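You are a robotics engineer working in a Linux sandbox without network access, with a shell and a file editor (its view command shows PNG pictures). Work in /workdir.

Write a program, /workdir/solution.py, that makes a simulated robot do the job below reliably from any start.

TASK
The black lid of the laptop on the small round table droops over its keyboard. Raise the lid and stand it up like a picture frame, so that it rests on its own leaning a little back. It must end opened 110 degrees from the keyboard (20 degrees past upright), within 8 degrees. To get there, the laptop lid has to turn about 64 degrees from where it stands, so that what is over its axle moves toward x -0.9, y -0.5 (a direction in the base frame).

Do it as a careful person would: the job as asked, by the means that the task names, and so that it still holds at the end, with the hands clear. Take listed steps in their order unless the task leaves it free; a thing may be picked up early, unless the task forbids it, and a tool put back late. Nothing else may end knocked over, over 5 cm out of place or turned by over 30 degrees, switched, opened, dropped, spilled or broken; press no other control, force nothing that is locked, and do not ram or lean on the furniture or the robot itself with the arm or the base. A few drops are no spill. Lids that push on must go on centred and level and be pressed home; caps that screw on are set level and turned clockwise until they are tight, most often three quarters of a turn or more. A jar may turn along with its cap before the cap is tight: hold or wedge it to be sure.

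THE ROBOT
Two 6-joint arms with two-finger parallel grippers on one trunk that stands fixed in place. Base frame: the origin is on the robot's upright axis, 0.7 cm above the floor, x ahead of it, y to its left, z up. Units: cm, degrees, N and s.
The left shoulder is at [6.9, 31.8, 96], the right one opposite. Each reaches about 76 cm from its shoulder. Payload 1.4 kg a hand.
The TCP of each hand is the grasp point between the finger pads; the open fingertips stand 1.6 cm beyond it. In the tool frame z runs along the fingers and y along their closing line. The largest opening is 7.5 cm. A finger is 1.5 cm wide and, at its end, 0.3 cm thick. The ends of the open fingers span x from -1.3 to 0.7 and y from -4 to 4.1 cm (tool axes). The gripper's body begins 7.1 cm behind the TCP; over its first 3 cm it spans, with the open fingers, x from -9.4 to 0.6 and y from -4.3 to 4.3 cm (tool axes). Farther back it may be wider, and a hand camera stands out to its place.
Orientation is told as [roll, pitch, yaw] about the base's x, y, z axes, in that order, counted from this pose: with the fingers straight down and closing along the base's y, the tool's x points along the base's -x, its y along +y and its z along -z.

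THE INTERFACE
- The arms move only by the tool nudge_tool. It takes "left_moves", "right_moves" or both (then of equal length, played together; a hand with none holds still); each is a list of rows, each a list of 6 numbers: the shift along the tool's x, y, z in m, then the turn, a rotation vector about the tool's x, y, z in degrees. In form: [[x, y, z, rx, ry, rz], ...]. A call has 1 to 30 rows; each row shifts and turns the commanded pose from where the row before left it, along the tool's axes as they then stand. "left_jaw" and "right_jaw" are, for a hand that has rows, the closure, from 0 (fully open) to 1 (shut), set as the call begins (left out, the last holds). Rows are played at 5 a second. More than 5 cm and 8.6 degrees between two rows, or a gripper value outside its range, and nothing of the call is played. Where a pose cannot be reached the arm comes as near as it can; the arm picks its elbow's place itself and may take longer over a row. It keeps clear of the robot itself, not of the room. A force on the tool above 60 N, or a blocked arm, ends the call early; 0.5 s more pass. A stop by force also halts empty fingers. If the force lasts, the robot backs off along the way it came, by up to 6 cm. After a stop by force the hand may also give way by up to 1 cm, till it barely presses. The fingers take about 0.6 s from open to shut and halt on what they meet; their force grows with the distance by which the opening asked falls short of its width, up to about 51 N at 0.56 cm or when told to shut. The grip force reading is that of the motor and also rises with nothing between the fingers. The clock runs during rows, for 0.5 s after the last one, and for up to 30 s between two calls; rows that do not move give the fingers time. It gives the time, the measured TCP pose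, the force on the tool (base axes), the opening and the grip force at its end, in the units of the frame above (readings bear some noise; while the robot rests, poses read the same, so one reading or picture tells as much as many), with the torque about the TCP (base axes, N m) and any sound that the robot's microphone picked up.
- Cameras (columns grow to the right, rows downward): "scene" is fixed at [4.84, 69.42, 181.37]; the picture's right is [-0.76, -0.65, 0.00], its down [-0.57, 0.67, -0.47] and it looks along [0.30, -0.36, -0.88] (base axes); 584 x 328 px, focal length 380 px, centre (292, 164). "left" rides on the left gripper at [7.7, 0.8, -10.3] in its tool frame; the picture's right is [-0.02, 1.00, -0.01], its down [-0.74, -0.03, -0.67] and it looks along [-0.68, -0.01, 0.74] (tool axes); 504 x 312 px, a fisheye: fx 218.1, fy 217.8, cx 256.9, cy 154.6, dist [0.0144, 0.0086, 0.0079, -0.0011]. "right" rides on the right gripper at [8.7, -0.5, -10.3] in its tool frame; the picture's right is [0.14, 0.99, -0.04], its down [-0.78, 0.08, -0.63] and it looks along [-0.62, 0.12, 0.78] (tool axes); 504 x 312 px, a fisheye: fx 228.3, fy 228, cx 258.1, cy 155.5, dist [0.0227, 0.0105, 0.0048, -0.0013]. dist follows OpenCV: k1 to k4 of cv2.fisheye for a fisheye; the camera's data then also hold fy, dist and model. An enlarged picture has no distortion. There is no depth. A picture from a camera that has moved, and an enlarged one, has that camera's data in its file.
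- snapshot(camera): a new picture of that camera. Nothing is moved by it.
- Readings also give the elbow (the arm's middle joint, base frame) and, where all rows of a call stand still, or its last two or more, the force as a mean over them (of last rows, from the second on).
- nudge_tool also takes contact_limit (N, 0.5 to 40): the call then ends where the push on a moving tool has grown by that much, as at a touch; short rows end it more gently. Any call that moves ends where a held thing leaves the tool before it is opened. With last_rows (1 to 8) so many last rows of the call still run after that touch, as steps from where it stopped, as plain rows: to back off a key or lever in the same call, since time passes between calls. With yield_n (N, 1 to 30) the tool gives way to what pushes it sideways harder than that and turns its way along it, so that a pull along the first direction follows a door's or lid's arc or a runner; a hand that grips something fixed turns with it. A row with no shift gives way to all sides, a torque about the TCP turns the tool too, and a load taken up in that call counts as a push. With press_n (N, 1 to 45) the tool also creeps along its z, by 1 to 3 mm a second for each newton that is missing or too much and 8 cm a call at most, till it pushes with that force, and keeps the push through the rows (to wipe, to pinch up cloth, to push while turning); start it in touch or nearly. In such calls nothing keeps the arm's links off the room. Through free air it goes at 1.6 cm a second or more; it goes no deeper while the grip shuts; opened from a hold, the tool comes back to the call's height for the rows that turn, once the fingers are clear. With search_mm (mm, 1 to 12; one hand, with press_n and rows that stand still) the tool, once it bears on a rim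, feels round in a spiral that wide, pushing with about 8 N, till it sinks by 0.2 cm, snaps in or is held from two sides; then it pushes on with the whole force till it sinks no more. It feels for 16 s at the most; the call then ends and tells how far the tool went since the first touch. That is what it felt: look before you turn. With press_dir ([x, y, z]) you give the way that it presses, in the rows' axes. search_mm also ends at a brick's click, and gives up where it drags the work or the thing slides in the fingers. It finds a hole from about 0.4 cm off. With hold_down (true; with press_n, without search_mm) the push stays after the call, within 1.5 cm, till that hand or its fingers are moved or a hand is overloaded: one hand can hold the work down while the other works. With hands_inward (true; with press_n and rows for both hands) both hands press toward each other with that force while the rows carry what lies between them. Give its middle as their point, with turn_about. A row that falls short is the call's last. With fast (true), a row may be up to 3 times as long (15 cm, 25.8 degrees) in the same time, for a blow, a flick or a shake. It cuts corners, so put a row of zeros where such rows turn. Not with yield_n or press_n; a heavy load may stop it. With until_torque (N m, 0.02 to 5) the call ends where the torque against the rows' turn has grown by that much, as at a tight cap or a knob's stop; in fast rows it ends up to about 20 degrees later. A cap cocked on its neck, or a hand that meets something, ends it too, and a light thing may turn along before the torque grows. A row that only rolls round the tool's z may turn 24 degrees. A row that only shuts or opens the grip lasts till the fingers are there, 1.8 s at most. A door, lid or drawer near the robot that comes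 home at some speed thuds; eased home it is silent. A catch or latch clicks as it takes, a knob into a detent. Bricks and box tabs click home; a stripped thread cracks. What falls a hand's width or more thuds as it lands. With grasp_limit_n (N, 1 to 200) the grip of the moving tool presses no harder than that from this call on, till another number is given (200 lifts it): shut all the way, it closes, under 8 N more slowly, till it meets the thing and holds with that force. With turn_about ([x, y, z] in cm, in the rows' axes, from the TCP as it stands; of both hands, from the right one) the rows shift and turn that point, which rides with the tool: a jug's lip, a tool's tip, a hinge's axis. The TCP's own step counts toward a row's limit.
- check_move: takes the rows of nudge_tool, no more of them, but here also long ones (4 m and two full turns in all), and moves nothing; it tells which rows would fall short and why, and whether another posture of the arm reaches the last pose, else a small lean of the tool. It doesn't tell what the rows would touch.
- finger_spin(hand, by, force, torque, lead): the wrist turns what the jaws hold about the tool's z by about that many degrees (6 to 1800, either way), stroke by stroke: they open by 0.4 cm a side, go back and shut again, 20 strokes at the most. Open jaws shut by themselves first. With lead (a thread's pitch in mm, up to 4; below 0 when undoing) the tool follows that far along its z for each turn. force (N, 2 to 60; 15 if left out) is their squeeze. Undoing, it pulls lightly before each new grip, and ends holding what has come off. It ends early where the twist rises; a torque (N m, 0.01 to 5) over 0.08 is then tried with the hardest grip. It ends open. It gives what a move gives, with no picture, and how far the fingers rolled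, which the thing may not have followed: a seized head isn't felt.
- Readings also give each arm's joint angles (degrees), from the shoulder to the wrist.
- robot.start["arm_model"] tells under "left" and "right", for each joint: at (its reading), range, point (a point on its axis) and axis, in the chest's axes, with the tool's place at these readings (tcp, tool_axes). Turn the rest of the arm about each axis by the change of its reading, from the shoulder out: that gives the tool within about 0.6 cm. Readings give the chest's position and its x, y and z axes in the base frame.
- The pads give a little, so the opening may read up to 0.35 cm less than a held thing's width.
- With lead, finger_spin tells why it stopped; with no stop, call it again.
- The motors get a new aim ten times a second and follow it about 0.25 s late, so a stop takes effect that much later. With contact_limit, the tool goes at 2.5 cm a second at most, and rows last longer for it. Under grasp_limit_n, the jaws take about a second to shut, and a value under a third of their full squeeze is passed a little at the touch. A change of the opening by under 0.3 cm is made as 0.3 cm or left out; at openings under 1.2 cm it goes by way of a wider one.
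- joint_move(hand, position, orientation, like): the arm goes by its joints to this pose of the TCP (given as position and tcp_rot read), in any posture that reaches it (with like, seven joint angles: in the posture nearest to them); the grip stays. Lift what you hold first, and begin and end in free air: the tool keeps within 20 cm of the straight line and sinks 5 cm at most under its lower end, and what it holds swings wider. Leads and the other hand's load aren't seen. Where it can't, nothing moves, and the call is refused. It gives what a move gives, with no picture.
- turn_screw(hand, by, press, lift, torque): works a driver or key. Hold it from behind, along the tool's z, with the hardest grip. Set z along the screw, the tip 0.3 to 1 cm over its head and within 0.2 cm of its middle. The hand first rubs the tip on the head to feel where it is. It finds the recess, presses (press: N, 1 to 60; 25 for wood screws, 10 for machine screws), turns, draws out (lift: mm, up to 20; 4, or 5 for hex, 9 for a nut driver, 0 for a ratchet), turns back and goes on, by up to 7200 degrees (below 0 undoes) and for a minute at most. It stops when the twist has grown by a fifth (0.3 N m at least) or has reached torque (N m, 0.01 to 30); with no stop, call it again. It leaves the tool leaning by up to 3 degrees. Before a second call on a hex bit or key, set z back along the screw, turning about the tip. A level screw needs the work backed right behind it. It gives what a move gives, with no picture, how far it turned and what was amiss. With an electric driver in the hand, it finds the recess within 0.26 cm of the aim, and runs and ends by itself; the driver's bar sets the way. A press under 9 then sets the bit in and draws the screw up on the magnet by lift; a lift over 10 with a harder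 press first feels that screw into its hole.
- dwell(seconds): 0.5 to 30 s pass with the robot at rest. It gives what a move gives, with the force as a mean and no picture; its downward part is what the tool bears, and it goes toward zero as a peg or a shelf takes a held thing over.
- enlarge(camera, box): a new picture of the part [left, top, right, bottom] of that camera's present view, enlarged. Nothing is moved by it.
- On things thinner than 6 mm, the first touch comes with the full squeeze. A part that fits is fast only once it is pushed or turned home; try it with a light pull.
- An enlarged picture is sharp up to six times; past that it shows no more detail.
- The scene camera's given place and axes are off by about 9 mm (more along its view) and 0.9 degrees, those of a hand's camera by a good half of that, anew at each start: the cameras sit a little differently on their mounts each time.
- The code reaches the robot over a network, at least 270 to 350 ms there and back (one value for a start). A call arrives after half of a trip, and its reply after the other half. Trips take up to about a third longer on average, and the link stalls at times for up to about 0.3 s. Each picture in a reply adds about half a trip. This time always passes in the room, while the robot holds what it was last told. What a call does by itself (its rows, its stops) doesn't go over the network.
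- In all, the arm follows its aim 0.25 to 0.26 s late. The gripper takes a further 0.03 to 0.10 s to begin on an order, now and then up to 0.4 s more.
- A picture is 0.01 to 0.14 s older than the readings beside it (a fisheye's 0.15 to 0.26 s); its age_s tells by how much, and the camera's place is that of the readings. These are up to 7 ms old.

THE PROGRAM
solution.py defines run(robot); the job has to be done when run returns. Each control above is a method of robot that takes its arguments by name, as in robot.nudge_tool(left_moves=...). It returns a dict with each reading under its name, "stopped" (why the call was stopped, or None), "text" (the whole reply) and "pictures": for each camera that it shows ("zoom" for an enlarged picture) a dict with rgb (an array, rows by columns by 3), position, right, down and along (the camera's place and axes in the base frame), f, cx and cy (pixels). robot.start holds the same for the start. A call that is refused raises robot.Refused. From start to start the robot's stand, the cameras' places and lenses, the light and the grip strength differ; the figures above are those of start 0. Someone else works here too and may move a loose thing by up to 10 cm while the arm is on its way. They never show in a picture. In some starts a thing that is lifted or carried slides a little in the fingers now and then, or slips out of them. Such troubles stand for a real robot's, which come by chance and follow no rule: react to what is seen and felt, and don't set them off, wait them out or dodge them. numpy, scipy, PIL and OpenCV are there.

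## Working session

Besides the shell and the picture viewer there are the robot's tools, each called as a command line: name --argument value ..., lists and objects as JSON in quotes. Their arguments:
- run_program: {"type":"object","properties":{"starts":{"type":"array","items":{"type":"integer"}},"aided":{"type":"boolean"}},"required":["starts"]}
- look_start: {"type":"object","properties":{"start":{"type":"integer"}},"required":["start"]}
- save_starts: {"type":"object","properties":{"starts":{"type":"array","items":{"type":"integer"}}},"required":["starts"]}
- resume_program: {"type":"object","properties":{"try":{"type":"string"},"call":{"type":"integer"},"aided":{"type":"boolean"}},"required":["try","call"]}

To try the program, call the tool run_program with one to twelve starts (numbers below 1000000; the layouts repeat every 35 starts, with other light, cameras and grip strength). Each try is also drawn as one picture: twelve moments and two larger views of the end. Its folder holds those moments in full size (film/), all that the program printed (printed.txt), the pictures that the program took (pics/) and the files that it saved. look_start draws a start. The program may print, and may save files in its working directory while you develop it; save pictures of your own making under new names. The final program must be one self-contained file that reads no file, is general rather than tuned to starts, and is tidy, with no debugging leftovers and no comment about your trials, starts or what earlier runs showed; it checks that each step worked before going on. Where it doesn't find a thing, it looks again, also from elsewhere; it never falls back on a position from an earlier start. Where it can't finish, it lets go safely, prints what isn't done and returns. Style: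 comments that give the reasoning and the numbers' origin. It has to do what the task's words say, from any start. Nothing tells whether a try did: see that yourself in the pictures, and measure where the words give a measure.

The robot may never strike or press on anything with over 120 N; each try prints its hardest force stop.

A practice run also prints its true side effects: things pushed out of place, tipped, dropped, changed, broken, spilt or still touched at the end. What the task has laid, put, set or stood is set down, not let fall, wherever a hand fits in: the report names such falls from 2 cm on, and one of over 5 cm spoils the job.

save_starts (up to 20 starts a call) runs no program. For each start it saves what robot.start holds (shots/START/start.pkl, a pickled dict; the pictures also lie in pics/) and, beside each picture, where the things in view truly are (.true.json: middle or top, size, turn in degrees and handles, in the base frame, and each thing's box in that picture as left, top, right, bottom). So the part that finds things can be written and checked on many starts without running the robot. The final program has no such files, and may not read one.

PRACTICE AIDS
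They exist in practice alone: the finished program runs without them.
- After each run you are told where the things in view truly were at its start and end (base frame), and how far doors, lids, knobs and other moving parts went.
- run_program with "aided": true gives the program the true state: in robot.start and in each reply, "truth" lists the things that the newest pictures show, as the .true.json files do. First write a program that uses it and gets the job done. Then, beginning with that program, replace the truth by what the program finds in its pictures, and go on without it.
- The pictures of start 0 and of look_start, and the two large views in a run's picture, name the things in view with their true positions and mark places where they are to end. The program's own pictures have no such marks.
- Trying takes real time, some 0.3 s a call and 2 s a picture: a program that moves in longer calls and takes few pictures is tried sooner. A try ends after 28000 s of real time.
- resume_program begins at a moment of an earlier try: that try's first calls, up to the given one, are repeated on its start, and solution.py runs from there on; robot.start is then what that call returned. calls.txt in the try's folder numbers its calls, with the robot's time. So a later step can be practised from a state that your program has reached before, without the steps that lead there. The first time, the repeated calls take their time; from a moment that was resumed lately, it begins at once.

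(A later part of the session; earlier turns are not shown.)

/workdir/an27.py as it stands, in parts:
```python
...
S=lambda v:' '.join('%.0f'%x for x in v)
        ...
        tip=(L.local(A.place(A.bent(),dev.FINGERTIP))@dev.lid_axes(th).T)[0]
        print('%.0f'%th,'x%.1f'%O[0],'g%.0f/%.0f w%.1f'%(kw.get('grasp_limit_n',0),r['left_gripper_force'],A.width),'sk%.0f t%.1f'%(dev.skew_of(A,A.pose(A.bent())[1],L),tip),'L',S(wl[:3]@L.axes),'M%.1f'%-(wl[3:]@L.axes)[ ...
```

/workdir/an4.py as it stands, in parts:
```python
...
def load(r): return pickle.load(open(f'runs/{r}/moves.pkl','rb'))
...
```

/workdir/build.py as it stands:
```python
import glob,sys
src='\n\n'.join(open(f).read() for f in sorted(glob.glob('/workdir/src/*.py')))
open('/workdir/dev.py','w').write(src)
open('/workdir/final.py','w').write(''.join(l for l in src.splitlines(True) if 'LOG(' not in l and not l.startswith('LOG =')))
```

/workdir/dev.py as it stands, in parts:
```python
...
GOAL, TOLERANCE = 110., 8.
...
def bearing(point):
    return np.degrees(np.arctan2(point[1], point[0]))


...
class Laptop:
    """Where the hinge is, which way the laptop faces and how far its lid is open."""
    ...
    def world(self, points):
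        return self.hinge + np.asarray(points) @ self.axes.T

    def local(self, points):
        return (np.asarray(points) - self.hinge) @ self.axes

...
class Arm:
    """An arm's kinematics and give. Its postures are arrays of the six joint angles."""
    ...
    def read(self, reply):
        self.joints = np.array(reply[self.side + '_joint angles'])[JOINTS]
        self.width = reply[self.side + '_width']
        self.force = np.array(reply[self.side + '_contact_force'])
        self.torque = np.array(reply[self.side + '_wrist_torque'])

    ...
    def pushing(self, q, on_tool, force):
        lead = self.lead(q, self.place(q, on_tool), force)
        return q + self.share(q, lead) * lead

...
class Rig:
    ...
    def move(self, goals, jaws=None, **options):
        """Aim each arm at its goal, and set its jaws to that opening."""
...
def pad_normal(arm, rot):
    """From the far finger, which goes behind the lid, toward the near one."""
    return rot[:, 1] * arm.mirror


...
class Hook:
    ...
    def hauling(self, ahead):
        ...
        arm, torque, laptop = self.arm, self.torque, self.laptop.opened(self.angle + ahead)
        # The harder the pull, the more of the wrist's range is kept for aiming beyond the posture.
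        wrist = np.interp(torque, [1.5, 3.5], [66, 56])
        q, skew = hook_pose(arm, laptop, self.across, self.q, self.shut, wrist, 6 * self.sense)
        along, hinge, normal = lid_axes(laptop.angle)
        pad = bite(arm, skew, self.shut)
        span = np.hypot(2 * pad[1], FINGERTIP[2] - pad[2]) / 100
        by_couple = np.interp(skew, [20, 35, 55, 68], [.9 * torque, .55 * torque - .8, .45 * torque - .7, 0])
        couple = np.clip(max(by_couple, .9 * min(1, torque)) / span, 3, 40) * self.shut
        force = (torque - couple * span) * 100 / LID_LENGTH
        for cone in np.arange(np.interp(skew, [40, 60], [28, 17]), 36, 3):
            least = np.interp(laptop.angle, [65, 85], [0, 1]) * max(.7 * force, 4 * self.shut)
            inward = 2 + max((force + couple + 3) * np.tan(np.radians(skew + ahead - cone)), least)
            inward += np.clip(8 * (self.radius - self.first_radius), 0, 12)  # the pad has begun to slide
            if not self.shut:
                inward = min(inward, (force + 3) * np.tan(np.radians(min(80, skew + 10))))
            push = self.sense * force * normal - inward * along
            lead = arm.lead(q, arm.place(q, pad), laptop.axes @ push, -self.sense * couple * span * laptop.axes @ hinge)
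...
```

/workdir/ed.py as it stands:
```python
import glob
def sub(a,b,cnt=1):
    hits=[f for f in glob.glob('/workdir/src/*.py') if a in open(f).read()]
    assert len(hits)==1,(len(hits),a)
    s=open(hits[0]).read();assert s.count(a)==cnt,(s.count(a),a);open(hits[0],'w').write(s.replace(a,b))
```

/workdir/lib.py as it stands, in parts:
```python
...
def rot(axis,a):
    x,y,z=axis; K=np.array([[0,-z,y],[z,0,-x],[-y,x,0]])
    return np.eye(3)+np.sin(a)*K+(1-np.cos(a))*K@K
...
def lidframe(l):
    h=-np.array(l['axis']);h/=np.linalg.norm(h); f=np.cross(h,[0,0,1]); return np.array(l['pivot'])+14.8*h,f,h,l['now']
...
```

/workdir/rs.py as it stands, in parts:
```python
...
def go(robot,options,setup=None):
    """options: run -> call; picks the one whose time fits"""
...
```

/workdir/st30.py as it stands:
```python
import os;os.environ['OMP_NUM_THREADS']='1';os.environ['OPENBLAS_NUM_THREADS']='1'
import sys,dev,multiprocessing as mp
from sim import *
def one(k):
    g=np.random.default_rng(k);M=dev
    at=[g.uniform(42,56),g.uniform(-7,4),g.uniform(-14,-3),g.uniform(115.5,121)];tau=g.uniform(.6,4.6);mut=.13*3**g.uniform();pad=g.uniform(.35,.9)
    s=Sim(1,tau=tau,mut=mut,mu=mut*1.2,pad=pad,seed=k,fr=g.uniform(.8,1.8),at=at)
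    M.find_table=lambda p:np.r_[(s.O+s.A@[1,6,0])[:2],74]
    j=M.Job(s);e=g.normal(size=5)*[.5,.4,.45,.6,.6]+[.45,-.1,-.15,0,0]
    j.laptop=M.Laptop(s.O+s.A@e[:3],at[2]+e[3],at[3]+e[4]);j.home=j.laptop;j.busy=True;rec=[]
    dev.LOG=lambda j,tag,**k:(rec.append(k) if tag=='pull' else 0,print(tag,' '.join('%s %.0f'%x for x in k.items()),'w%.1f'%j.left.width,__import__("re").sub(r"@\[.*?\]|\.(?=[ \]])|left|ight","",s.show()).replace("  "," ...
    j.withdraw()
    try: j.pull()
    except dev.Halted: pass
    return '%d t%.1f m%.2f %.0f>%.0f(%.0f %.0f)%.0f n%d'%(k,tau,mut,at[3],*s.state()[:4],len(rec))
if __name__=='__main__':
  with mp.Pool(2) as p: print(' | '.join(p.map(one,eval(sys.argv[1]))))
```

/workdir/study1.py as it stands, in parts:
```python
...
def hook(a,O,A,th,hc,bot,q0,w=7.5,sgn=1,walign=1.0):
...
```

```bash
cd /workdir && python - <<'EOF'
import re
s=open('an27.py').read()
s=s.replace("""'L',S(wl[:3]@L.axes),'M%.1f'%-(wl[3:]@L.axes)[1],'R',S(wr[:3]@L.axes),""","""'L',S(A.force@L.axes),'M%.1f'%(A.torque@L.axes)[1],'j',S(A.joints[1:4]),'lag',S((A.aim-A.joints)[1:4]),'R',S(R.force@L.axes),""").replace(".split()[:7]",".split()[3:7:]")
open('an27.py','w').write(s)
EOF
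python an27.py 063_start123 0 9; echo; python an27.py 063_start123 1 30 | awk 'NR>3 && (NR<12 || NR%3==0)'; python - <<'EOF'
import pickle
st,M=pickle.load(open('/workdir/runs/063_start123/moves.pkl','rb'))
log=open('/workdir/runs/063_start123/log.txt').read().splitlines()
n=[i for i,l in enumerate(log) if l.startswith('pull s 4 T 53')][0]
m=[m for m in M if m['line']==n][-1];print(m['calls'][-1][1]['text'][:900])
EOF
```

```text
85 x55.4 g22/19 w2.7 sk45 t20.5 L 1 2 16 M0.4 j 62 25 52 lag 7 3 13 R 2 -1 26 | T 18 est 89
88 x55.4 g23/20 w2.4 sk41 t20.6 L 1 2 15 M0.3 j 62 23 55 lag 7 5 11 R 0 -0 26 | T 19 est 92
91 x55.4 g26/22 w2.2 sk38 t20.6 L -1 4 15 M0.3 j 62 23 57 lag 7 5 10 R 0 0 26 | T 19 est 94
92 x55.4 g35/27 w2.1 sk37 t20.5 L -6 6 14 M0.4 j 62 23 57 lag 6 4 7 R -1 -0 26 | T 21 est 95
93 x55.4 g41/35 w2.0 sk36 t20.6 L -5 5 14 M0.6 j 61 24 57 lag 7 3 7 R -1 1 26 | T 25 est 96
97 x55.8 g42/34 w1.7 sk31 t20.5 L -2 2 17 M0.4 j 60 27 57 lag 7 3 7 R -0 0 25 | T 28 est 99
117 x58.4 g43/46 w0.6 sk5 t20.4 L -7 -1 17 M0.4 j 57 32 61 lag 8 1 2 R 2 2 22 | T 29 est 110
121 x59.5 g54/51 w0.5 sk0 t20.3 L -11 9 2 M0.4 j 60 29 62 lag 2 0 -2 R 4 1 20 | 
121 x59.5 g24/26 w0.5 sk-0 t20.3 L -3 1 4 M0.1 j 61 26 64 lag 2 2 -0 R 5 1 18 | 
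121 x59.5 g8/11 w0.5 sk-0 t20.3 L -8 6 -2 M-0.2 j 61 25 65 lag -1 1 -1 R 3 3 18 | 
121 x59.5 g200/0 w7.5 sk-1 t20.6 L 4 -4 0 M-0.0 j 61 26 66 lag -2 2 -1 R 2 1 19 | 
122 x59.5 g0/0 w7.5 sk1 t29.4 L 8 -8 4 M0.1 j 48 31 70 lag -0 -0 -0 R 2 2 19 | 

122 x58.1 g0/0 w7.5 sk2 t18.2 L -3 2 1 M0.0 j 46 63 45 lag 1 -0 -0 R 2 1 22 | est 127 r 210
129 x58.1 g0/1 w7.5 sk-8 t17.5 L 8 -7 2 M-0.1 j 44 71 43 lag 0 1 2 R 2 -0 22 | est 127 r 210
130 x58.1 g8/0 w5.6 sk-13 t16.8 L 6 -4 2 M0.0 j 50 57 52 lag 1 -0 0 R 5 0 21 | T 0 est 121
128 x58.1 g8/4 w2.2 sk-18 t16.3 L -12 9 -0 M-0.2 j 58 39 66 lag 0 -1 -1 R -1 -1 23 | T 0 est 124
126 x58.1 g14/9 w1.7 sk-14 t16.4 L 2 -2 2 M-0.4 j 58 38 65 lag 1 0 2 R 1 1 23 | T 6 est 123
125 x58.1 g21/13 w1.4 sk-12 t16.4 L -6 4 -1 M-0.6 j 58 38 64 lag 1 -1 4 R 2 -0 24 | T 8 est 122
120 x58.0 g30/30 w0.6 sk-4 t16.4 L -9 8 -2 M-1.0 j 60 35 64 lag 1 2 5 R 0 -0 24 | T 12 est 119
119 x58.0 g43/51 w0.6 sk-4 t16.4 L -3 0 1 M-0.8 j 60 34 65 lag 2 -0 6 R 1 -1 22 | T 12 est 119
119 x57.9 g55/51 w0.6 sk-4 t16.4 L -8 6 -2 M-1.0 j 60 33 66 lag 1 2 6 R 0 -1 24 | T 16 est 118
118 x57.9 g60/52 w0.5 sk-2 t16.3 L -7 3 -0 M-0.6 j 56 40 61 lag 0 1 1 R 2 -0 22 | T 26 est 118
117 x58.1 g63/51 w0.5 sk-0 t16.2 L -13 4 0 M-0.1 j 54 45 57 lag 0 1 -4 R 2 -1 22 | T 36 est 118
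117 x58.2 g66/51 w0.5 sk-0 t16.3 L -3 -6 7 M0.4 j 54 45 56 lag 1 -0 -8 R 1 -2 22 | T 45 est 117
117 x58.9 g69/51 w0.5 sk-0 t16.3 L -11 -1 6 M0.6 j 54 45 56 lag 1 0 -11 R 5 1 20 | T 53 est 116
117 x58.0 g8/11 w0.5 sk-2 t16.3 L 9 -7 4 M-0.1 j 60 33 65 lag -1 1 -1 R 0 1 23 | 
time: 273.4
left_position: [49.14, -6.9, 92.11]
left_tcp_rot: [27.4, -2.9, -106.7]
left_contact_force: [-11.0, 2.3, 6.5]
left_wrist_torque: [0.49, 0.51, -0.07]
left_width: 0.49
left_gripper_force: 51.0
left_joint angles: [47.7, 54.0, 0.0, 44.6, 56.1, 101.4, -60.9]
left_elbow: [21.7, 12.7, 111.51]
right_position: [69.44, -18.67, 76.85]
right_tcp_rot: [61.1, -20.3, -24.6]
right_contact_force: [5.0, -0.4, 20.2]
right_wrist_torque: [0.23, -0.29, -0.15]
right_width: 0.0
right_gripper_force: 39.6
right_joint angles: [-2.4, 91.9, 0.0, 21.3, 19.8, 41.7, 32.2]
right_elbow: [34.4, -31.2, 95.12]
left joints allow a turn about the tool's z of: [50.0, -50.0]
right joints allow a turn about the tool's z of: [90.0, -150.0]
chest position: [-0.05, 0.02, 95.99]
chest axes: [[1.0, 0.0, 0.0007], [0.0, 1.0, -0.0002], [-0.0007, 0.0002, 1.0]]
```

```bash
cd /workdir && cat > an28.py <<'EOF'
# felt against true angle at the end of pulls that pass 100, with the fingertip's stray
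import pickle,sys,glob,numpy as np,dev
from lib import lidframe
def lap(t):
    O,f,h,th=lidframe(t);return dev.Laptop(O,dev.bearing(f),th)
rows=[]
for d in sorted(sum((glob.glob('runs/%s_*'%r) for r in sys.argv[1:]),[])):
    try: st,M=pickle.load(open(d+'/moves.pkl','rb'))
    except Exception: continue
    log=open(d+'/log.txt').read().splitlines()
    for n,l in enumerate(log[:-1]):
        w=l.split()
        if w[0]=='sight': seen=float(w[1].split('(')[0])
        if w[0]=='straddled': s=n;first=float(w[4])
        if w[0]=='pull' and log[n+1].startswith('ease') and float(w[6])>100:
            g=lambda i:[m for m in M if m['line']==i][-1]['calls'][-1][1]['lid']
            e=next(i for i in range(n,len(log)) if log[i].startswith('off'))
            if not(g(n) and g(s) and g(e)): continue
            L,L0,L1=lap(g(n)),lap(g(s)),lap(g(e));P=np.array([0,-5,0]);dx=(L0.local(L.world(P))-P)[0]
            rows.append((float(w[6])-L.angle,float(w[10])/10,dx,L1.angle-L.angle))
            print(d[5:8],d[14:],'from %.0f felt %.0f'%(seen,first),'| est',w[6],'true %.0f end %.0f'%(L.angle,L1.angle),'T',w[4],'f %.1f slid %.1f'%(float(w[10])/10,dx),w[15],'s',w[2])
R=np.array(rows);k=R[:,1]<.5
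A=np.c_[np.ones(k.sum()),R[k,1]];c=np.linalg.lstsq(A,R[k,0],rcond=None)[0];print(c,R[k,0].std(),(R[k,0]-A@c).std())
EOF
python an28.py 062 063
```

```text
062 105 from 46 felt 42 | est 111 true 112 end 113 T 0 f 0.1 slid 0.1 w0.9 s 5
062 110 from 57 felt 55 | est 118 true 109 end 109 T 44 f -1.4 slid -2.0 w0.6 s 7
062 112 from 97 felt 100 | est 112 true 112 end 112 T 0 f 0.0 slid 0.0 w7.5 s 5
062 113 from 67 felt 67 | est 111 true 114 end 114 T 7 f 1.9 slid 1.7 w0.6 s 5
062 114 from 65 felt 64 | est 111 true 108 end 108 T 54 f -0.0 slid -0.0 w0.9 s 7
062 115 from 67 felt 69 | est 111 true 111 end 113 T 18 f 0.8 slid 0.8 w0.6 s 11
062 116 from 70 felt 71 | est 112 true 111 end 112 T 11 f 0.1 slid -0.0 w0.6 s 5
062 117 from 69 felt 72 | est 114 true 113 end 118 T 44 f 0.1 slid 0.0 w0.8 s 15
062 117 from 118 felt 118 | est 113 true 116 end 116 T 65 f -0.4 slid 0.9 w0.5 s 11
062 118 from 66 felt 67 | est 111 true 109 end 111 T 12 f 0.1 slid -0.0 w0.7 s 8
062 121 from 66 felt 69 | est 118 true 118 end 118 T 38 f 0.2 slid -0.0 w0.5 s 13
062 121 from 118 felt 117 | est 114 true 115 end 115 T 65 f 0.0 slid -0.0 w0.5 s 8
062 122 from 67 felt 67 | est 111 true 110 end 110 T 1 f -0.0 slid -0.0 w0.8 s 6
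062 124 from 47 felt 49 | est 111 true 109 end 109 T 0 f -0.0 slid -0.0 w7.5 s 6
063 113 from 64 felt 64 | est 112 true 112 end 112 T 22 f 0.7 slid 0.4 w0.9 s 5
063 117 from 69 felt 71 | est 112 true 111 end 111 T 36 f 0.2 slid 0.0 w0.9 s 11
063 121 from 90 felt 88 | est 111 true 112 end 112 T 4 f -0.0 slid -0.0 w0.7 s 8
063 123 from 68 felt 69 | est 110 true 117 end 122 T 29 f 3.4 slid 3.2 w0.6 s 20
063 123 from 122 felt 127 | est 116 true 117 end 117 T 53 f -0.0 slid 0.3 w0.5 s 4
063 123 from 117 felt 122 | est 118 true 117 end 116 T 48 f 0.6 slid -0.3 w0.5 s 3
063 125 from 62 felt 64 | est 111 true 106 end 106 T 36 f -0.3 slid -0.5 w1.1 s 8
063 126 from 68 felt 67 | est 111 true 107 end 107 T 27 f -0.2 slid -1.2 w1.2 s 6
063 127 from 78 felt 79 | est 111 true 106 end 107 T 19 f -0.2 slid -0.8 w1.0 s 6
063 128 from 67 felt 67 | est 115 true 114 end 114 T 14 f 0.2 slid 0.2 w0.6 s 5
063 129 from 62 felt 62 | est 111 true 103 end 106 T 42 f -0.3 slid -1.6 w0.6 s 6
063 130 from 60 felt 58 | est 113 true 106 end 107 T 26 f -0.3 slid -1.0 w0.6 s 6
063 131 from 67 felt 67 | est 112 true 108 end 108 T 20 f -0.0 slid -0.2 w0.8 s 5
063 132 from 62 felt 61 | est 112 true 105 end 106 T 32 f -0.4 slid -1.6 w1.1 s 6
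[ 1.67 -6.2 ] 3.136437481540859 2.371518222961827
```

```bash
cd /workdir && cp -r src src_v8 && cat > /tmp/e.py <<'EOF'
from ed import sub
sub("""            self.move({arm: arm.pushing(hook.q, [0, 0, 0], 2 * rot[:, 2] + 3.5 * pad_normal(arm, rot))}, step=1.5, wait=1)
""","""            touch = (2 * rot[:, 2] + 3.5 * pad_normal(arm, rot)) * (hook.sense > 0)  # it may open a loose lid further
            self.move({arm: arm.pushing(hook.q, [0, 0, 0], touch)}, step=1.5, wait=1)
""")
sub("wrist = np.interp(torque, [1.5, 3.5], [66, 56])","wrist = np.interp(self.sense * torque, [-1, 0, 1.5, 3.5], [74, 66, 66, 56])")
sub("if laptop.angle > 90 else 1.5)","if 90 < laptop.angle < GOAL else 1.5)")
EOF
PYTHONPATH=. python /tmp/e.py && python build.py && python st30.py "range(24)"; cat rs.py; python - <<'EOF'
import pickle,dev
st,M=pickle.load(open('/workdir/runs/063_start123/moves.pkl','rb'));A=dev.Arm(st,'left');print(A.low,A.high)
EOF
```

```text
0 t3.9 m0.35 116>115(-0 -0)-1 n18 | 1 t1.8 m0.21 121>111(-0 -0)-0 n8 | 2 t3.0 m0.29 116>109(-0 0)-0 n11 | 3 t1.0 m0.21 119>111(0 0)0 n7 | 4 t3.0 m0.20 116>115(1 0)-1 n13 | 5 t0.8 m0.20 117>108(0 0)-1 n18 | 6 t4.5 m0.26 118>113(1 0)-3 n15 | 7 t1.8 m0.34 117>110(-0 -0)-0 n7 | 8 t4.1 m0.20 120>115(0 0)-0 n14 | 9 t3.5 m0.36 120>120(-0 -0)-0 n2 | 10 t2.7 m0.15 116>116(3 1)-3 n20 | 11 t1.2 m0.36 116>108(0 0)0 n15 | 12 t2.0 m0.17 116>110(0 -0)0 n6 | 13 t0.9 m0.37 117>111(-0 0)0 n6 | 14 t3.2 m0.24 120>120(0 -0)-0 n5 | 15 t2.9 m0.15 116>114(-0 0)0 n15 | 16 t3.1 m0.13 117>111(0 0)-2 n9 | 17 t1.5 m0.20 118>112(-0 -0)-0 n13 | 18 t4.5 m0.24 116>112(0 0)-2 n11 | 19 t1.8 m0.29 116>111(-0 -0)-0 n7 | 20 t2.2 m0.14 118>109(-0 -0)0 n9 | 21 t3.1 m0.38 116>116(-0 -0)-0 n4 | 22 t2.4 m0.38 119>111(0 0)0 n12 | 23 t3.2 m0.33 116>109(0 -0)-0 n9
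import sys; sys.path.insert(0,'/workdir')
import pickle, numpy as np, dev
from lib import truth, lidframe
S=lambda v,d=0:' '.join(f'%.{d}f'%x for x in v)
def job(robot,run,k):
    """Job in the state right after sight number k (from 0) of that run"""
    st,M=pickle.load(open(f'/workdir/runs/{run}/moves.pkl','rb'));D=pickle.load(open(f'/workdir/runs/{run}/data.pkl','rb'))
    lines=open(f'/workdir/runs/{run}/log.txt').read().split('\n');ln=[i for i,l in enumerate(lines) if l.startswith('sight')][k]
    class Px:
        start=dict(st,pictures={})
        def __getattr__(s,n): return getattr(robot,n)
    dev.find_table=lambda p:np.r_[50,0,74.];j=dev.Job(Px())
    m=next(m for m in M if m['line']>ln)
    for a in(j.left,j.right): a.aim,a.joints=m['before'][a.side];a.width=0
    j.laptop=dev.Laptop.of(D[k]['fit'][:len(j.laptop.numbers())]);j.home=dev.Laptop.of(D[k]['home'][:len(j.laptop.numbers())]);j.slips=dict(zip(D[1]['views'],D[1]['slips']))
    j.laptop=j.laptop.opened(j.laptop.angle);j.busy=True
    return j
def true(robot,j):
    for c in('scene','left','right'):
        t=truth(robot.snapshot(camera=c),'laptop lid')
        if t:break
    O,f,h,th=lidframe(t);return dev.Laptop(O,dev.bearing(f),th)
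def show(robot,j):
    L=true(robot,j);return '%.1f(%s)%.0f'%(L.angle,S(j.home.local(L.world(dev.CENTRE))-dev.CENTRE,1),L.yaw-j.home.yaw)
def verbose(): dev.LOG=lambda j,tag,**k:tag!='sight' and print(tag,' '.join('%s %.0f'%x for x in k.items()),'w%.1f'%j.left.width)

def peek(j):
    """right camera over the table's far right, so that the cable is listed"""
    t=j.home.world([22,-5,0]);j.travel(j.right,dev.view_pose(j.right,t,[0,8,0]))
def cable(robot,j,run):
    st,M=pickle.load(open(f'/workdir/runs/{run}/moves.pkl','rb'));D=pickle.load(open(f'/workdir/runs/{run}/data.pkl','rb'));H=dev.Laptop.of(D[1]['true'])
    c0=next(r['cable'] for m in M for _,r in m['calls'] if r.get('cable'));peek(j);r=robot.snapshot(camera='right');c,p=truth(r,'usb cable'),truth(r,'usb plug')
    return 'cable '+(S(H.local(c['centre'])-H.local(c0['centre']),1) if c else '?')+' plug at '+(S(H.local(p['centre']),1)+' %.0f'%(p['yaw']-H.yaw) if p else '?')
def where(run,call):
    """number of the sight that ends at this call"""
    L=open(f'/workdir/runs/{run}/calls.txt').read().splitlines()[:call];s=['snapshot' in l for l in L]
    return sum(b and not a for a,b in zip([0]+s,s))-1
def go(robot,options,setup=None):
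    """options: run -> call; picks the one whose time fits"""
    t=robot.start['time'];T=lambda r,c:float(open(f'/workdir/runs/{r}/calls.txt').read().splitlines()[c-1].split()[1])
    run,call=min(options,key=lambda o:abs(T(*o)-t));j=job(robot,run,where(run,call));out=[]
    if setup: setup(j)
    try:
        while j.step(): out.append(show(robot,j))
    except (dev.GivenUp,dev.Halted) as e: out.append(str(e))
    print(run,*out,cable(robot,j,run))
[-140.  -80.   24.  -80.   10. -110.] [165. 110. 148.  70. 170. 115.]
```

```bash
cd /workdir && python st30.py "[9]" v | cut -c1-200; python st30.py "[14]" v | cut -c1-200;  python st30.py "[8]" v | cut -c1-170 | awk 'NR%2==0'; for r in 063_start123 062_start117 062_start121; do echo $r; grep -n snapshot runs/$r/calls.txt | awk '{printf "%s ", $1}' | cut -c1-300; echo; done; head -3 runs/063_start123/calls.txt | cut -c1-100
```

```text
seated st -1 f 151 h -118 z 16 w0.0 th 119.8 d(0.0 -0.0) yaw -0.0 tilt 0.0 rf1>base [ 0  0 -14]
straddled skew 2 est 119 r 217 w7.5 th 119.8 d(-0.0 -0.0) yaw -0.1 tilt 0.0 f0>lid [-1 0 -0] rf1>base [ 0  0 -25]
pull s -1 T 0 est 119 r 223 f 15 h -7 z -0 w1.0 th 119.8 d(-0.0 -0.0) yaw -0.2 tilt 0.0 f0>lid [-5 -2 -7] f1>lid [8 2 3] rf1>base [ -1  0 -26]
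pull s -3 T 4 est 118 r 222 f 33 h -15 z -0 w1.2 th 119.8 d(-0.0 -0.0) yaw -0.2 tilt 0.0 f0>lid [-7 -0 -9] f1>lid [12 -0 1] rf1>base [ -1  0 -28]
ease est 118 w1.2 th 119.7 d(-0.0 -0.0) yaw -0.2 tilt 0.0 f0>lid [ -4  1 -10] f1>lid [10 -0 -0] rf1>base [ -1  0 -29]
ease est 118 w1.1 th 119.7 d(-0.0 -0.0) yaw -0.2 tilt 0.0 f0>lid [-4 1 -9] f1>lid [10 -0 -0] rf1>base [ -1  0 -29]
off  w7.5 th 119.6 d(-0.0 -0.1) yaw -0.2 tilt 0.0 rf1>base [ -1  0 -29]
9 t3.5 m0.36 120>120(-0 -0)-0 n2
seated st -1 f 134 h -124 z -11 w0.0 th 120.2 d(0.0 -0.0) yaw -0.0 tilt 0.0 rf1>base [ 0  0 -10]
straddled skew 2 est 121 r 216 w7.5 th 120.2 d(0.0 -0.0) yaw -0.1 tilt 0.0 rf1>base [ 1  0 -26]
pull s -2 T 0 est 124 r 215 f 16 h -8 z -0 w1.1 th 120.2 d(0.0 -0.0) yaw -0.1 tilt 0.0 f0>lid [-5 -1 -4] f1>lid [9 1 3] rf1>base [ -0  0 -25]
pull s -6 T 6 est 124 r 215 f 23 h -11 z -0 w1.1 th 120.2 d(0.0 -0.0) yaw -0.1 tilt 0.0 f0>lid [-10  1 -6] f1>lid [14 0 4] rf1>base [ -1  0 -26]
pull s -6 T 11 est 125 r 215 f 26 h -12 z -0 w1.1 th 120.2 d(0.0 -0.0) yaw -0.1 tilt 0.0 f0>lid [-22  1 -11] f1>lid [28 -0 7] rf1>base [ -1  0 -27]
pull s -6 T 16 est 125 r 215 f 28 h -12 z -0 w1.0 th 120.2 d(0.0 -0.0) yaw -0.1 tilt 0.0 f0>lid [-34  2 -15] f1>lid [40 -1 11] rf1>base [ -1  0 -27]
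pull s -6 T 21 est 125 r 215 f 38 h -16 z -1 w1.0 th 120.2 d(0.0 -0.0) yaw -0.2 tilt 0.0 f0>lid [-35  2 -14] f1>lid [42 -2 12] rf1>base [ -1  0 -27]
ease est 125 w0.7 th 120.2 d(0.0 -0.0) yaw -0.2 tilt 0.0 f0>lid [-26  3 -15] f1>lid [30 -3 11] rf1>base [ -0  0 -28]
ease est 126 w0.6 th 120.2 d(0.0 -0.0) yaw -0.2 tilt 0.0 f0>lid [-11  1 -9] f1>lid [15 0 5] rf1>base [ -0  0 -28]
off  w7.5 th 120.2 d(0.0 -0.0) yaw -0.3 tilt 0.0 rf1>base [ -0  0 -28]
14 t3.2 m0.24 120>120(0 -0)-0 n5
straddled skew 1 est 119 r 219 w7.5 th 119.8 d(-0.0 0.0) yaw -0.0 tilt 0.0 f0>lid [-2 -0 -0] rf1>base [ 3  2 -28]
pull s -5 T 2 est 116 r 213 f 0 h 0 z 0 w1.9 th 119.8 d(-0.0 -0.0) yaw -0.0 tilt 0.0 f0>lid [-6 0 -5] f1>lid [ 9 -1 3] rf1>base [ -2  2 -35]
pull s -6 T 10 est 116 r 211 f 0 h 0 z 0 w2.0 th 119.8 d(-0.0 -0.0) yaw -0.0 tilt 0.0 f0>lid [-22  0 -9] f1>lid [25 -1 9] rf1>base [ -2  2 -35]
pull s -6 T 19 est 116 r 211 f 0 h 0 z 0 w2.0 th 119.8 d(-0.0 -0.0) yaw -0.0 tilt 0.0 f0>lid [-37 -1 -12] f1>lid [42 -1 12] rf1>base [ -3  3 -34]
pull s -6 T 28 est 116 r 211 f 0 h 0 z 0 w2.0 th 119.8 d(-0.0 -0.0) yaw -0.1 tilt 0.0 f0>lid [-37 -1 -11] f1>lid [46 -1 12] rf1>base [ -4  3 -32]
pull s -6 T 37 est 116 r 211 f 0 h 0 z -0 w2.0 th 119.8 d(-0.0 -0.0) yaw -0.1 tilt 0.0 f0>lid [-35 -1 -18] f1>lid [49 -1 18] rf1>base [ -6  3 -30]
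pull s -6 T 46 est 115 r 212 f -1 h -0 z 0 w1.9 th 118.6 d(0.1 0.0) yaw -0.2 tilt 0.0 f0>lid [-38 -3 -9] f1>lid [53 1 7] rf1>base [ -7  3 -30]
pull s -6 T 50 est 111 r 214 f -2 h -1 z 0 w1.5 th 114.9 d(0.3 0.1) yaw -0.3 tilt 0.0 f0>lid [-39  3 -2] f1>lid [56 -5 -3] rf1>base [ -8  3 -28]
ease est 111 w1.4 th 114.8 d(0.3 0.1) yaw -0.4 tilt 0.0 f0>lid [-28 -0 -9] f1>lid [30 -1 5] rf1>base [ -2  2 -34]
8 t4.1 m0.20 120>115(0 0)-0 n14
063_start123
5:5 6:6 7:7 12:12 13:13 14:14 17:17 18:18 65:65 66:66 67:67 70:70 71:71 111:111 112:112 113:113 116:116 117:117 160:160 161:161 162:162 165:165 166:166 206:206 207:207 208:208 

062_start117
5:5 6:6 7:7 12:12 13:13 14:14 17:17 18:18 58:58 59:59 60:60 63:63 64:64 108:108 109:109 110:110 113:113 114:114 168:168 169:169 170:170 

062_start121
5:5 6:6 7:7 12:12 13:13 14:14 17:17 18:18 57:57 58:58 59:59 62:62 63:63 108:108 109:109 110:110 113:113 114:114 154:154 155:155 156:156 

1 2.5 s nudge_tool
2 4.9 s nudge_tool
3 7.8 s nudge_tool
```

```bash
cd /workdir && cat > solution.py <<'EOF'
import sys; sys.path.insert(0,'/workdir')
import rs,dev
def run(robot):
    def setup(j):
        j.wedged=True
        dev.LOG=lambda j,tag,**k:tag=='pull' and print('s%.0f T%.0f e%.0f f%.0f w%.1f|'%(k['s'],k['T'],k['est'],k['f'],j.left.width),end='')
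    rs.go(robot,[('063_start123',113),('062_start117',110),('062_start121',110)],setup)
EOF
```

```text
(no output)
```

resume_program --try "063_start123" --call 113 --aided true

```text
start 123: the program ran to its end; ended at 302 s after 50 calls; force stops 0; side effects: none; picture: runs/064_start123/film.png
truly, at the start (base frame, cm): laptop lid middle [62.4, -5.1, 84.7], turned to 45.7 degrees (shut 0.0, open 130.0); parts carton middle [52.1, 27.0, 79.5], turned 127.0 degrees; parts box lid middle [56.8, 18.0, 79.5], turned 113.0 degrees; small parts box middle [56.8, 18.0, 77.2], turned 113.0 degrees; small screwdriver middle [32.4, -9.4, 75.5], turned 133.0 degrees; adapter lead middle [61.8, -26.6, 75.1]; laptop cable plug middle [61.1, -20.6, 75.6], turned 170.0 degrees; small screwdriver middle [31.4, 4.1, 75.5], turned -118.0 degrees; usb adapter middle [66.4, -29.5, 71.8], turned 11.0 degrees; water bottle middle [72.8, 18.4, 88.4], turned 113.0 degrees; bottle cap middle [72.8, 18.4, 103.3], turned 113.0 degrees; usb cable middle [72.8, -17.0, 75.5]; laptop middle [66.4, -5.8, 75.6], turned 170.0 degrees
truly, at the end (base frame, cm): laptop lid middle [53.5, -1.4, 86.3], turned to 114.9 degrees (shut 0.0, open 130.0); bottle cap middle [72.8, 18.4, 103.3], turned 113.0 degrees; laptop cable plug middle [62.7, -20.1, 75.6], turned 164.0 degrees; adapter lead middle [62.8, -26.3, 75.2]; usb cable middle [75.2, -18.6, 75.1]; usb adapter middle [66.7, -29.7, 71.6], turned 8.0 degrees; laptop middle [69.5, -6.0, 75.6], turned 164.0 degrees; water bottle middle [72.8, 18.4, 88.4], turned 113.0 degrees; parts box lid middle [56.8, 18.0, 79.5], turned 113.0 degrees; usb plug middle [83.6, -7.3, 75.2], turned 76.0 degrees
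truly, parts that move: laptop lid turns from 0 (shut) to 130 (open) degrees: 45.7 at the start, 45.4 to 124.4 on the way, 114.9 at the end; laptop power key slides from 0 (shut) to 1 (open) mm: -0 at the start, -0 to -0 on the way, -0 at the end
s-1 T0 e122 f1 w2.6|s-3 T4 e121 f1 w1.4|s-3 T8 e119 f1 w1.0|s-0 T10 e118 f1 w0.6|s2 T12 e118 f3 w0.6|s2 T17 e117 f3 w0.6|s2 T22 e117 f3 w0.5|s3 T26 e116 f4 w0.5|s4 T30 e116 f5 w0.5|s4 T34 e116 f5 w0.5|s4 T39 e115 f5 w0.5|s5 T42 e115 f4 w0.5|s5 T46 e114 f4 w0.5|s5 T49 e114 f3 w0.5|s5 T52 e114 f2 w0.5|s5 T55 e113 f-1 w0.5|s6 T57 e113 f-2 w0.5|s6 T59 e112 f-4 w0.5|063_start123 114.9(2.6 0.0 0.7)-7 cable 2.6 -1.1 -0.4 plug at 28.6 1.6 -1.1 86
```

resume_program --try "062_start117" --call 110 --aided true

```text
start 117: the program ran to its end; ended at 294 s after 54 calls; force stops 0; side effects: none; picture: runs/065_start117/film.png
truly, at the start (base frame, cm): laptop lid middle [63.2, -3.7, 85.3], turned to 62.1 degrees (shut 0.0, open 130.0); parts carton middle [60.1, 29.1, 78.1], turned 84.0 degrees; parts box lid middle [58.9, 18.2, 78.3], turned 109.0 degrees; small screwdriver middle [33.4, 11.7, 74.3], turned -48.0 degrees; small parts box middle [58.9, 18.2, 76.0], turned 109.0 degrees; adapter lead middle [65.4, -25.7, 74.0]; small screwdriver middle [39.8, -2.2, 74.3], turned 116.0 degrees; laptop cable plug middle [64.7, -19.7, 74.4], turned 170.0 degrees; water bottle middle [70.2, 20.7, 87.2], turned 85.0 degrees; bottle cap middle [70.2, 20.7, 102.1], turned 85.0 degrees; laptop middle [69.8, -4.8, 74.4], turned 170.0 degrees
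truly, at the end (base frame, cm): laptop lid middle [55.5, -1.4, 85.0], turned to 115.7 degrees (shut 0.0, open 130.0); bottle cap middle [70.2, 20.7, 102.1], turned 85.0 degrees; laptop cable plug middle [66.0, -19.6, 74.4], turned 167.0 degrees; adapter lead middle [66.3, -25.7, 73.8]; usb cable middle [80.6, -15.5, 73.5]; laptop middle [71.9, -5.1, 74.4], turned 167.0 degrees; usb adapter middle [70.0, -28.5, 69.8], turned 7.0 degrees; water bottle middle [70.2, 20.7, 87.2], turned 85.0 degrees; parts box lid middle [58.9, 18.2, 78.3], turned 109.0 degrees; small parts box middle [58.9, 18.2, 76.0], turned 109.0 degrees; laptop power key middle [66.8, 8.7, 75.2], slid to -0.0 (shut 0.0, open 0.1)
truly, parts that move: laptop lid turns from 0 (shut) to 130 (open) degrees: 62.1 at the start, 61.9 to 119.5 on the way, 115.7 at the end; laptop power key slides from 0 (shut) to 1 (open) mm: -0 at the start, -0 to -0 on the way, -0 at the end
s6 T0 e116 f-1 w4.3|s7 T3 e116 f-1 w1.9|s7 T8 e117 f-0 w0.6|s6 T14 e117 f-0 w0.6|s6 T19 e116 f0 w0.6|s7 T24 e116 f0 w0.6|s7 T29 e116 f0 w0.6|s7 T33 e116 f-0 w0.6|s7 T38 e116 f1 w0.6|s7 T43 e116 f0 w0.5|s7 T47 e115 f-1 w0.5|s8 T50 e114 f-1 w0.5|s8 T52 e114 f-1 w0.5|s8 T56 e113 f-2 w0.5|s8 T58 e113 f-2 w0.5|s8 T60 e114 f-2 w0.5|s8 T63 e113 f-4 w0.5|s9 T65 e113 f-4 w0.5|s9 T65 e113 f-3 w0.5|s9 T65 e113 f-4 w0.5|s9 T65 e113 f-3 w0.5|s9 T65 e112 f-3 w0.5|062_start117 115.7(2.3 -0.3 0.8)-4 cable 1.1 -0.7 -0.5 plug at ?
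```

resume_program --try "062_start121" --call 110 --aided true

```text
start 121: the program ran to its end; ended at 297 s after 48 calls; force stops 0; side effects: none; picture: runs/066_start121/film.png
truly, at the start (base frame, cm): laptop lid middle [63.4, -2.0, 84.5], turned to 61.0 degrees (shut 0.0, open 130.0); parts carton middle [55.9, 29.8, 78.0], turned 131.0 degrees; parts box lid middle [58.1, 19.6, 77.7], turned 104.0 degrees; small parts box middle [58.1, 19.6, 75.4], turned 104.0 degrees; small screwdriver middle [38.1, 11.0, 73.7], turned -33.0 degrees; small screwdriver middle [38.0, -2.8, 73.7], turned 144.0 degrees; adapter lead middle [65.8, -23.9, 73.3]; laptop power key middle [63.7, 10.4, 74.6], slid to -0.0 (shut 0.0, open 0.1); usb adapter middle [70.4, -26.6, 70.1], turned 14.0 degrees; water bottle middle [75.8, 18.2, 86.6], turned 66.0 degrees; bottle cap middle [75.8, 18.2, 101.5], turned 66.0 degrees; usb cable middle [76.7, -14.4, 73.7]; laptop middle [69.8, -2.9, 73.8], turned 171.0 degrees
truly, at the end (base frame, cm): laptop lid middle [53.5, -0.5, 84.5], turned to 114.1 degrees (shut 0.0, open 130.0); bottle cap middle [75.8, 18.2, 101.5], turned 66.0 degrees; laptop cable plug middle [65.0, -17.8, 73.8], turned 172.0 degrees; adapter lead middle [65.8, -23.9, 73.3]; usb cable middle [76.7, -14.4, 73.7]; usb adapter middle [70.4, -26.6, 70.1], turned 14.0 degrees; laptop middle [69.8, -2.9, 73.8], turned 172.0 degrees; parts box lid middle [58.1, 19.6, 77.7], turned 104.0 degrees; usb plug middle [83.8, -1.7, 73.5], turned 81.0 degrees; water bottle middle [75.8, 18.2, 86.6], turned 66.0 degrees; laptop power key middle [63.7, 10.4, 74.6], slid to -0.0 (shut 0.0, open 0.1); small parts box middle [58.1, 19.6, 75.4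], turned 104.0 degrees; parts carton middle [55.9, 29.8, 78.0], turned 131.0 degrees; small screwdriver middle [38.1, 11.0, 73.7], turned -33.0 degrees
truly, parts that move: laptop lid turns from 0 (shut) to 130 (open) degrees: 61 at the start, 60.7 to 118.3 on the way, 114.1 at the end; laptop power key slides from 0 (shut) to 1 (open) mm: -0 at the start, -0 to -0 on the way, -0 at the end
s2 T0 e113 f1 w2.4|s5 T0 e115 f0 w0.6|s3 T6 e115 f1 w0.6|s3 T10 e115 f0 w0.6|s3 T14 e115 f0 w0.6|s3 T18 e116 f0 w0.6|s3 T23 e115 f0 w0.6|s3 T26 e115 f-0 w0.5|s3 T30 e115 f0 w0.5|s3 T34 e115 f-0 w0.5|s4 T37 e114 f0 w0.5|s4 T41 e114 f1 w0.5|s4 T43 e114 f1 w0.5|s4 T46 e113 f1 w0.5|s4 T49 e113 f1 w0.5|s4 T52 e113 f1 w0.5|062_start121 114.1(-0.3 -0.1 1.2)-0 cable 0.0 0.0 0.0 plug at 25.2 3.4 -1.0 90
```

```bash
cd /workdir && cat > /tmp/e.py <<'EOF'
from ed import sub
sub("wrist = np.interp(self.sense * torque, [-1, 0, 1.5, 3.5], [74, 66, 66, 56])","wrist = np.interp(self.sense * torque, [1.5, 3.5], [66, 56])")
sub("""        couple = np.clip(max(by_couple, .9 * min(1, torque)) / span, 3, 40) * self.shut
""","""        most = 40 if self.sense * skew > 2 else 3  # pads skewed the wrong way would turn the lid the wrong way
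        couple = np.clip(max(by_couple, .9 * min(1, torque)) / span, 3, most) * self.shut
""")
EOF
PYTHONPATH=. python /tmp/e.py && python build.py && python st30.py "range(24)"
```

```text
0 t3.9 m0.35 116>113(-0 -0)-1 n15 | 1 t1.8 m0.21 121>111(-0 -0)-0 n8 | 2 t3.0 m0.29 116>111(-0 0)-0 n10 | 3 t1.0 m0.21 119>111(0 0)0 n7 | 4 t3.0 m0.20 116>116(2 0)-0 n9 | 5 t0.8 m0.20 117>110(0 0)-1 n10 | 6 t4.5 m0.26 118>116(4 0)-4 n13 | 7 t1.8 m0.34 117>110(-0 -0)-0 n7 | 8 t4.1 m0.20 120>115(0 0)-0 n14 | 9 t3.5 m0.36 120>120(-0 -0)-0 n2 | 10 t2.7 m0.15 116>117(4 0)-5 n11 | 11 t1.2 m0.36 116>108(0 0)0 n15 | 12 t2.0 m0.17 116>110(0 -0)0 n6 | 13 t0.9 m0.37 117>112(-0 0)-0 n5 | 14 t3.2 m0.24 120>120(0 -0)-0 n5 | 15 t2.9 m0.15 116>114(-0 0)0 n14 | 16 t3.1 m0.13 117>112(0 0)-2 n9 | 17 t1.5 m0.20 118>113(0 0)-2 n11 | 18 t4.5 m0.24 116>109(0 0)-2 n12 | 19 t1.8 m0.29 116>111(-0 -0)-0 n7 | 20 t2.2 m0.14 118>110(-0 -0)0 n9 | 21 t3.1 m0.38 116>116(-0 -0)-0 n4 | 22 t2.4 m0.38 119>111(0 0)0 n14 | 23 t3.2 m0.33 116>109(0 -0)-1 n13
```

resume_program --try "063_start123" --call 113 --aided true

```text
start 123: the program ran to its end; ended at 293 s after 46 calls; force stops 0; side effects: none; picture: runs/067_start123/film.png
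truly, at the start (base frame, cm): laptop lid middle [62.4, -5.1, 84.7], turned to 45.7 degrees (shut 0.0, open 130.0); parts carton middle [52.1, 27.0, 79.5], turned 127.0 degrees; parts box lid middle [56.8, 18.0, 79.5], turned 113.0 degrees; small parts box middle [56.8, 18.0, 77.2], turned 113.0 degrees; small screwdriver middle [32.4, -9.4, 75.5], turned 133.0 degrees; adapter lead middle [61.8, -26.6, 75.1]; laptop cable plug middle [61.1, -20.6, 75.6], turned 170.0 degrees; small screwdriver middle [31.4, 4.1, 75.5], turned -118.0 degrees; usb adapter middle [66.4, -29.5, 71.8], turned 11.0 degrees; water bottle middle [72.8, 18.4, 88.4], turned 113.0 degrees; bottle cap middle [72.8, 18.4, 103.3], turned 113.0 degrees; usb cable middle [72.8, -17.0, 75.5]; laptop middle [66.4, -5.8, 75.6], turned 170.0 degrees
truly, at the end (base frame, cm): laptop lid middle [53.9, -1.9, 86.4], turned to 113.2 degrees (shut 0.0, open 130.0); bottle cap middle [72.8, 18.4, 103.3], turned 113.0 degrees; laptop cable plug middle [63.1, -20.5, 75.6], turned 165.0 degrees; adapter lead middle [63.1, -26.6, 75.0]; usb cable middle [75.4, -18.7, 75.1]; laptop middle [69.7, -6.3, 75.6], turned 165.0 degrees; usb adapter middle [67.0, -29.8, 71.2], turned 2.0 degrees; water bottle middle [72.8, 18.4, 88.4], turned 113.0 degrees; parts box lid middle [56.8, 18.0, 79.5], turned 113.0 degrees; usb plug middle [83.6, -7.4, 75.2], turned 77.0 degrees
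truly, parts that move: laptop lid turns from 0 (shut) to 130 (open) degrees: 45.7 at the start, 45.7 to 123.3 on the way, 113.2 at the end; laptop power key slides from 0 (shut) to 1 (open) mm: -0 at the start, -0 to -0 on the way, -0 at the end
s-1 T0 e118 f0 w5.3|s2 T0 e117 f0 w3.2|s4 T3 e119 f-0 w1.3|s1 T9 e117 f1 w0.5|s4 T10 e116 f1 w0.5|s5 T14 e116 f0 w0.5|s5 T18 e116 f-0 w0.5|s5 T22 e114 f-0 w0.5|s5 T25 e114 f-0 w0.6|s6 T27 e113 f-1 w0.6|s6 T29 e113 f-1 w0.6|s6 T31 e113 f-1 w0.6|s6 T34 e113 f-1 w0.6|s6 T36 e112 f-4 w0.7|063_start123 113.2(2.9 -0.3 0.7)-6 cable 2.9 -1.2 -0.4 plug at 28.6 1.5 -1.1 87
```

resume_program --try "062_start117" --call 110 --aided true

```text
start 117: the program ran to its end; ended at 281 s after 43 calls; force stops 0; side effects: none; picture: runs/068_start117/film.png
truly, at the start (base frame, cm): laptop lid middle [63.2, -3.7, 85.3], turned to 62.1 degrees (shut 0.0, open 130.0); parts carton middle [60.1, 29.1, 78.1], turned 84.0 degrees; parts box lid middle [58.9, 18.2, 78.3], turned 109.0 degrees; small screwdriver middle [33.4, 11.7, 74.3], turned -48.0 degrees; small parts box middle [58.9, 18.2, 76.0], turned 109.0 degrees; adapter lead middle [65.4, -25.7, 74.0]; small screwdriver middle [39.8, -2.2, 74.3], turned 116.0 degrees; laptop cable plug middle [64.7, -19.7, 74.4], turned 170.0 degrees; water bottle middle [70.2, 20.7, 87.2], turned 85.0 degrees; bottle cap middle [70.2, 20.7, 102.1], turned 85.0 degrees; laptop middle [69.8, -4.8, 74.4], turned 170.0 degrees
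truly, at the end (base frame, cm): laptop lid middle [55.4, -1.7, 85.0], turned to 116.2 degrees (shut 0.0, open 130.0); bottle cap middle [70.2, 20.7, 102.1], turned 85.0 degrees; laptop cable plug middle [66.2, -19.9, 74.4], turned 168.0 degrees; adapter lead middle [66.4, -25.9, 73.7]; usb cable middle [80.7, -15.6, 73.4]; laptop middle [71.9, -5.2, 74.4], turned 168.0 degrees; usb adapter middle [70.0, -28.5, 69.5], turned 2.0 degrees; water bottle middle [70.2, 20.7, 87.2], turned 85.0 degrees; parts box lid middle [58.9, 18.2, 78.3], turned 109.0 degrees; small parts box middle [58.9, 18.2, 76.0], turned 109.0 degrees; laptop power key middle [66.6, 8.5, 75.2], slid to -0.0 (shut 0.0, open 0.1)
truly, parts that move: laptop lid turns from 0 (shut) to 130 (open) degrees: 62.1 at the start, 62.1 to 118.5 on the way, 116.2 at the end; laptop power key slides from 0 (shut) to 1 (open) mm: -0 at the start, -0 to -0 on the way, -0 at the end
s6 T0 e115 f-0 w4.9|s7 T2 e115 f1 w1.9|s7 T6 e116 f-1 w0.7|s7 T12 e116 f-0 w0.6|s7 T16 e116 f-1 w0.6|s7 T21 e116 f-0 w0.6|s7 T26 e116 f-0 w0.6|s7 T31 e115 f-2 w0.6|s7 T34 e114 f-3 w0.5|s8 T36 e114 f-4 w0.5|s8 T39 e112 f-4 w0.5|062_start117 116.2(2.4 -0.4 0.8)-3 cable 1.3 -0.8 -0.6 plug at ?
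```

resume_program --try "062_start121" --call 110 --aided true

```text
start 121: the program ran to its end; ended at 341 s after 65 calls; force stops 0; side effects: none; picture: runs/069_start121/film.png
truly, at the start (base frame, cm): laptop lid middle [63.4, -2.0, 84.5], turned to 61.0 degrees (shut 0.0, open 130.0); parts carton middle [55.9, 29.8, 78.0], turned 131.0 degrees; parts box lid middle [58.1, 19.6, 77.7], turned 104.0 degrees; small parts box middle [58.1, 19.6, 75.4], turned 104.0 degrees; small screwdriver middle [38.1, 11.0, 73.7], turned -33.0 degrees; small screwdriver middle [38.0, -2.8, 73.7], turned 144.0 degrees; adapter lead middle [65.8, -23.9, 73.3]; laptop power key middle [63.7, 10.4, 74.6], slid to -0.0 (shut 0.0, open 0.1); usb adapter middle [70.4, -26.6, 70.1], turned 14.0 degrees; water bottle middle [75.8, 18.2, 86.6], turned 66.0 degrees; bottle cap middle [75.8, 18.2, 101.5], turned 66.0 degrees; usb cable middle [76.7, -14.4, 73.7]; laptop middle [69.8, -2.9, 73.8], turned 171.0 degrees
truly, at the end (base frame, cm): laptop lid middle [52.8, -0.4, 84.2], turned to 117.8 degrees (shut 0.0, open 130.0); bottle cap middle [75.8, 18.2, 101.5], turned 66.0 degrees; laptop cable plug middle [64.9, -17.9, 73.8], turned 172.0 degrees; adapter lead middle [65.8, -23.9, 73.3]; usb cable middle [76.7, -14.4, 73.7]; usb adapter middle [70.4, -26.6, 70.1], turned 14.0 degrees; laptop middle [69.8, -2.9, 73.8], turned 172.0 degrees; parts box lid middle [58.1, 19.6, 77.7], turned 104.0 degrees; usb plug middle [83.8, -1.7, 73.5], turned 81.0 degrees; water bottle middle [75.8, 18.2, 86.6], turned 66.0 degrees; laptop power key middle [63.7, 10.4, 74.6], slid to -0.0 (shut 0.0, open 0.1); small parts box middle [58.1, 19.6, 75.4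], turned 104.0 degrees; parts carton middle [55.9, 29.8, 78.0], turned 131.0 degrees
truly, parts that move: laptop lid turns from 0 (shut) to 130 (open) degrees: 61 at the start, 61 to 119.3 on the way, 117.8 at the end; laptop power key slides from 0 (shut) to 1 (open) mm: -0 at the start, -0 to -0 on the way, -0 at the end
s2 T0 e109 f-1 w5.4|s2 T0 e112 f0 w3.8|062_start121 118.5(-0.4 -0.1 1.2)-0 117.8(-0.4 -0.1 1.2)-0 the laptop does not go where it is led cable 0.0 0.0 0.0 plug at 25.2 3.4 -1.0 90
```

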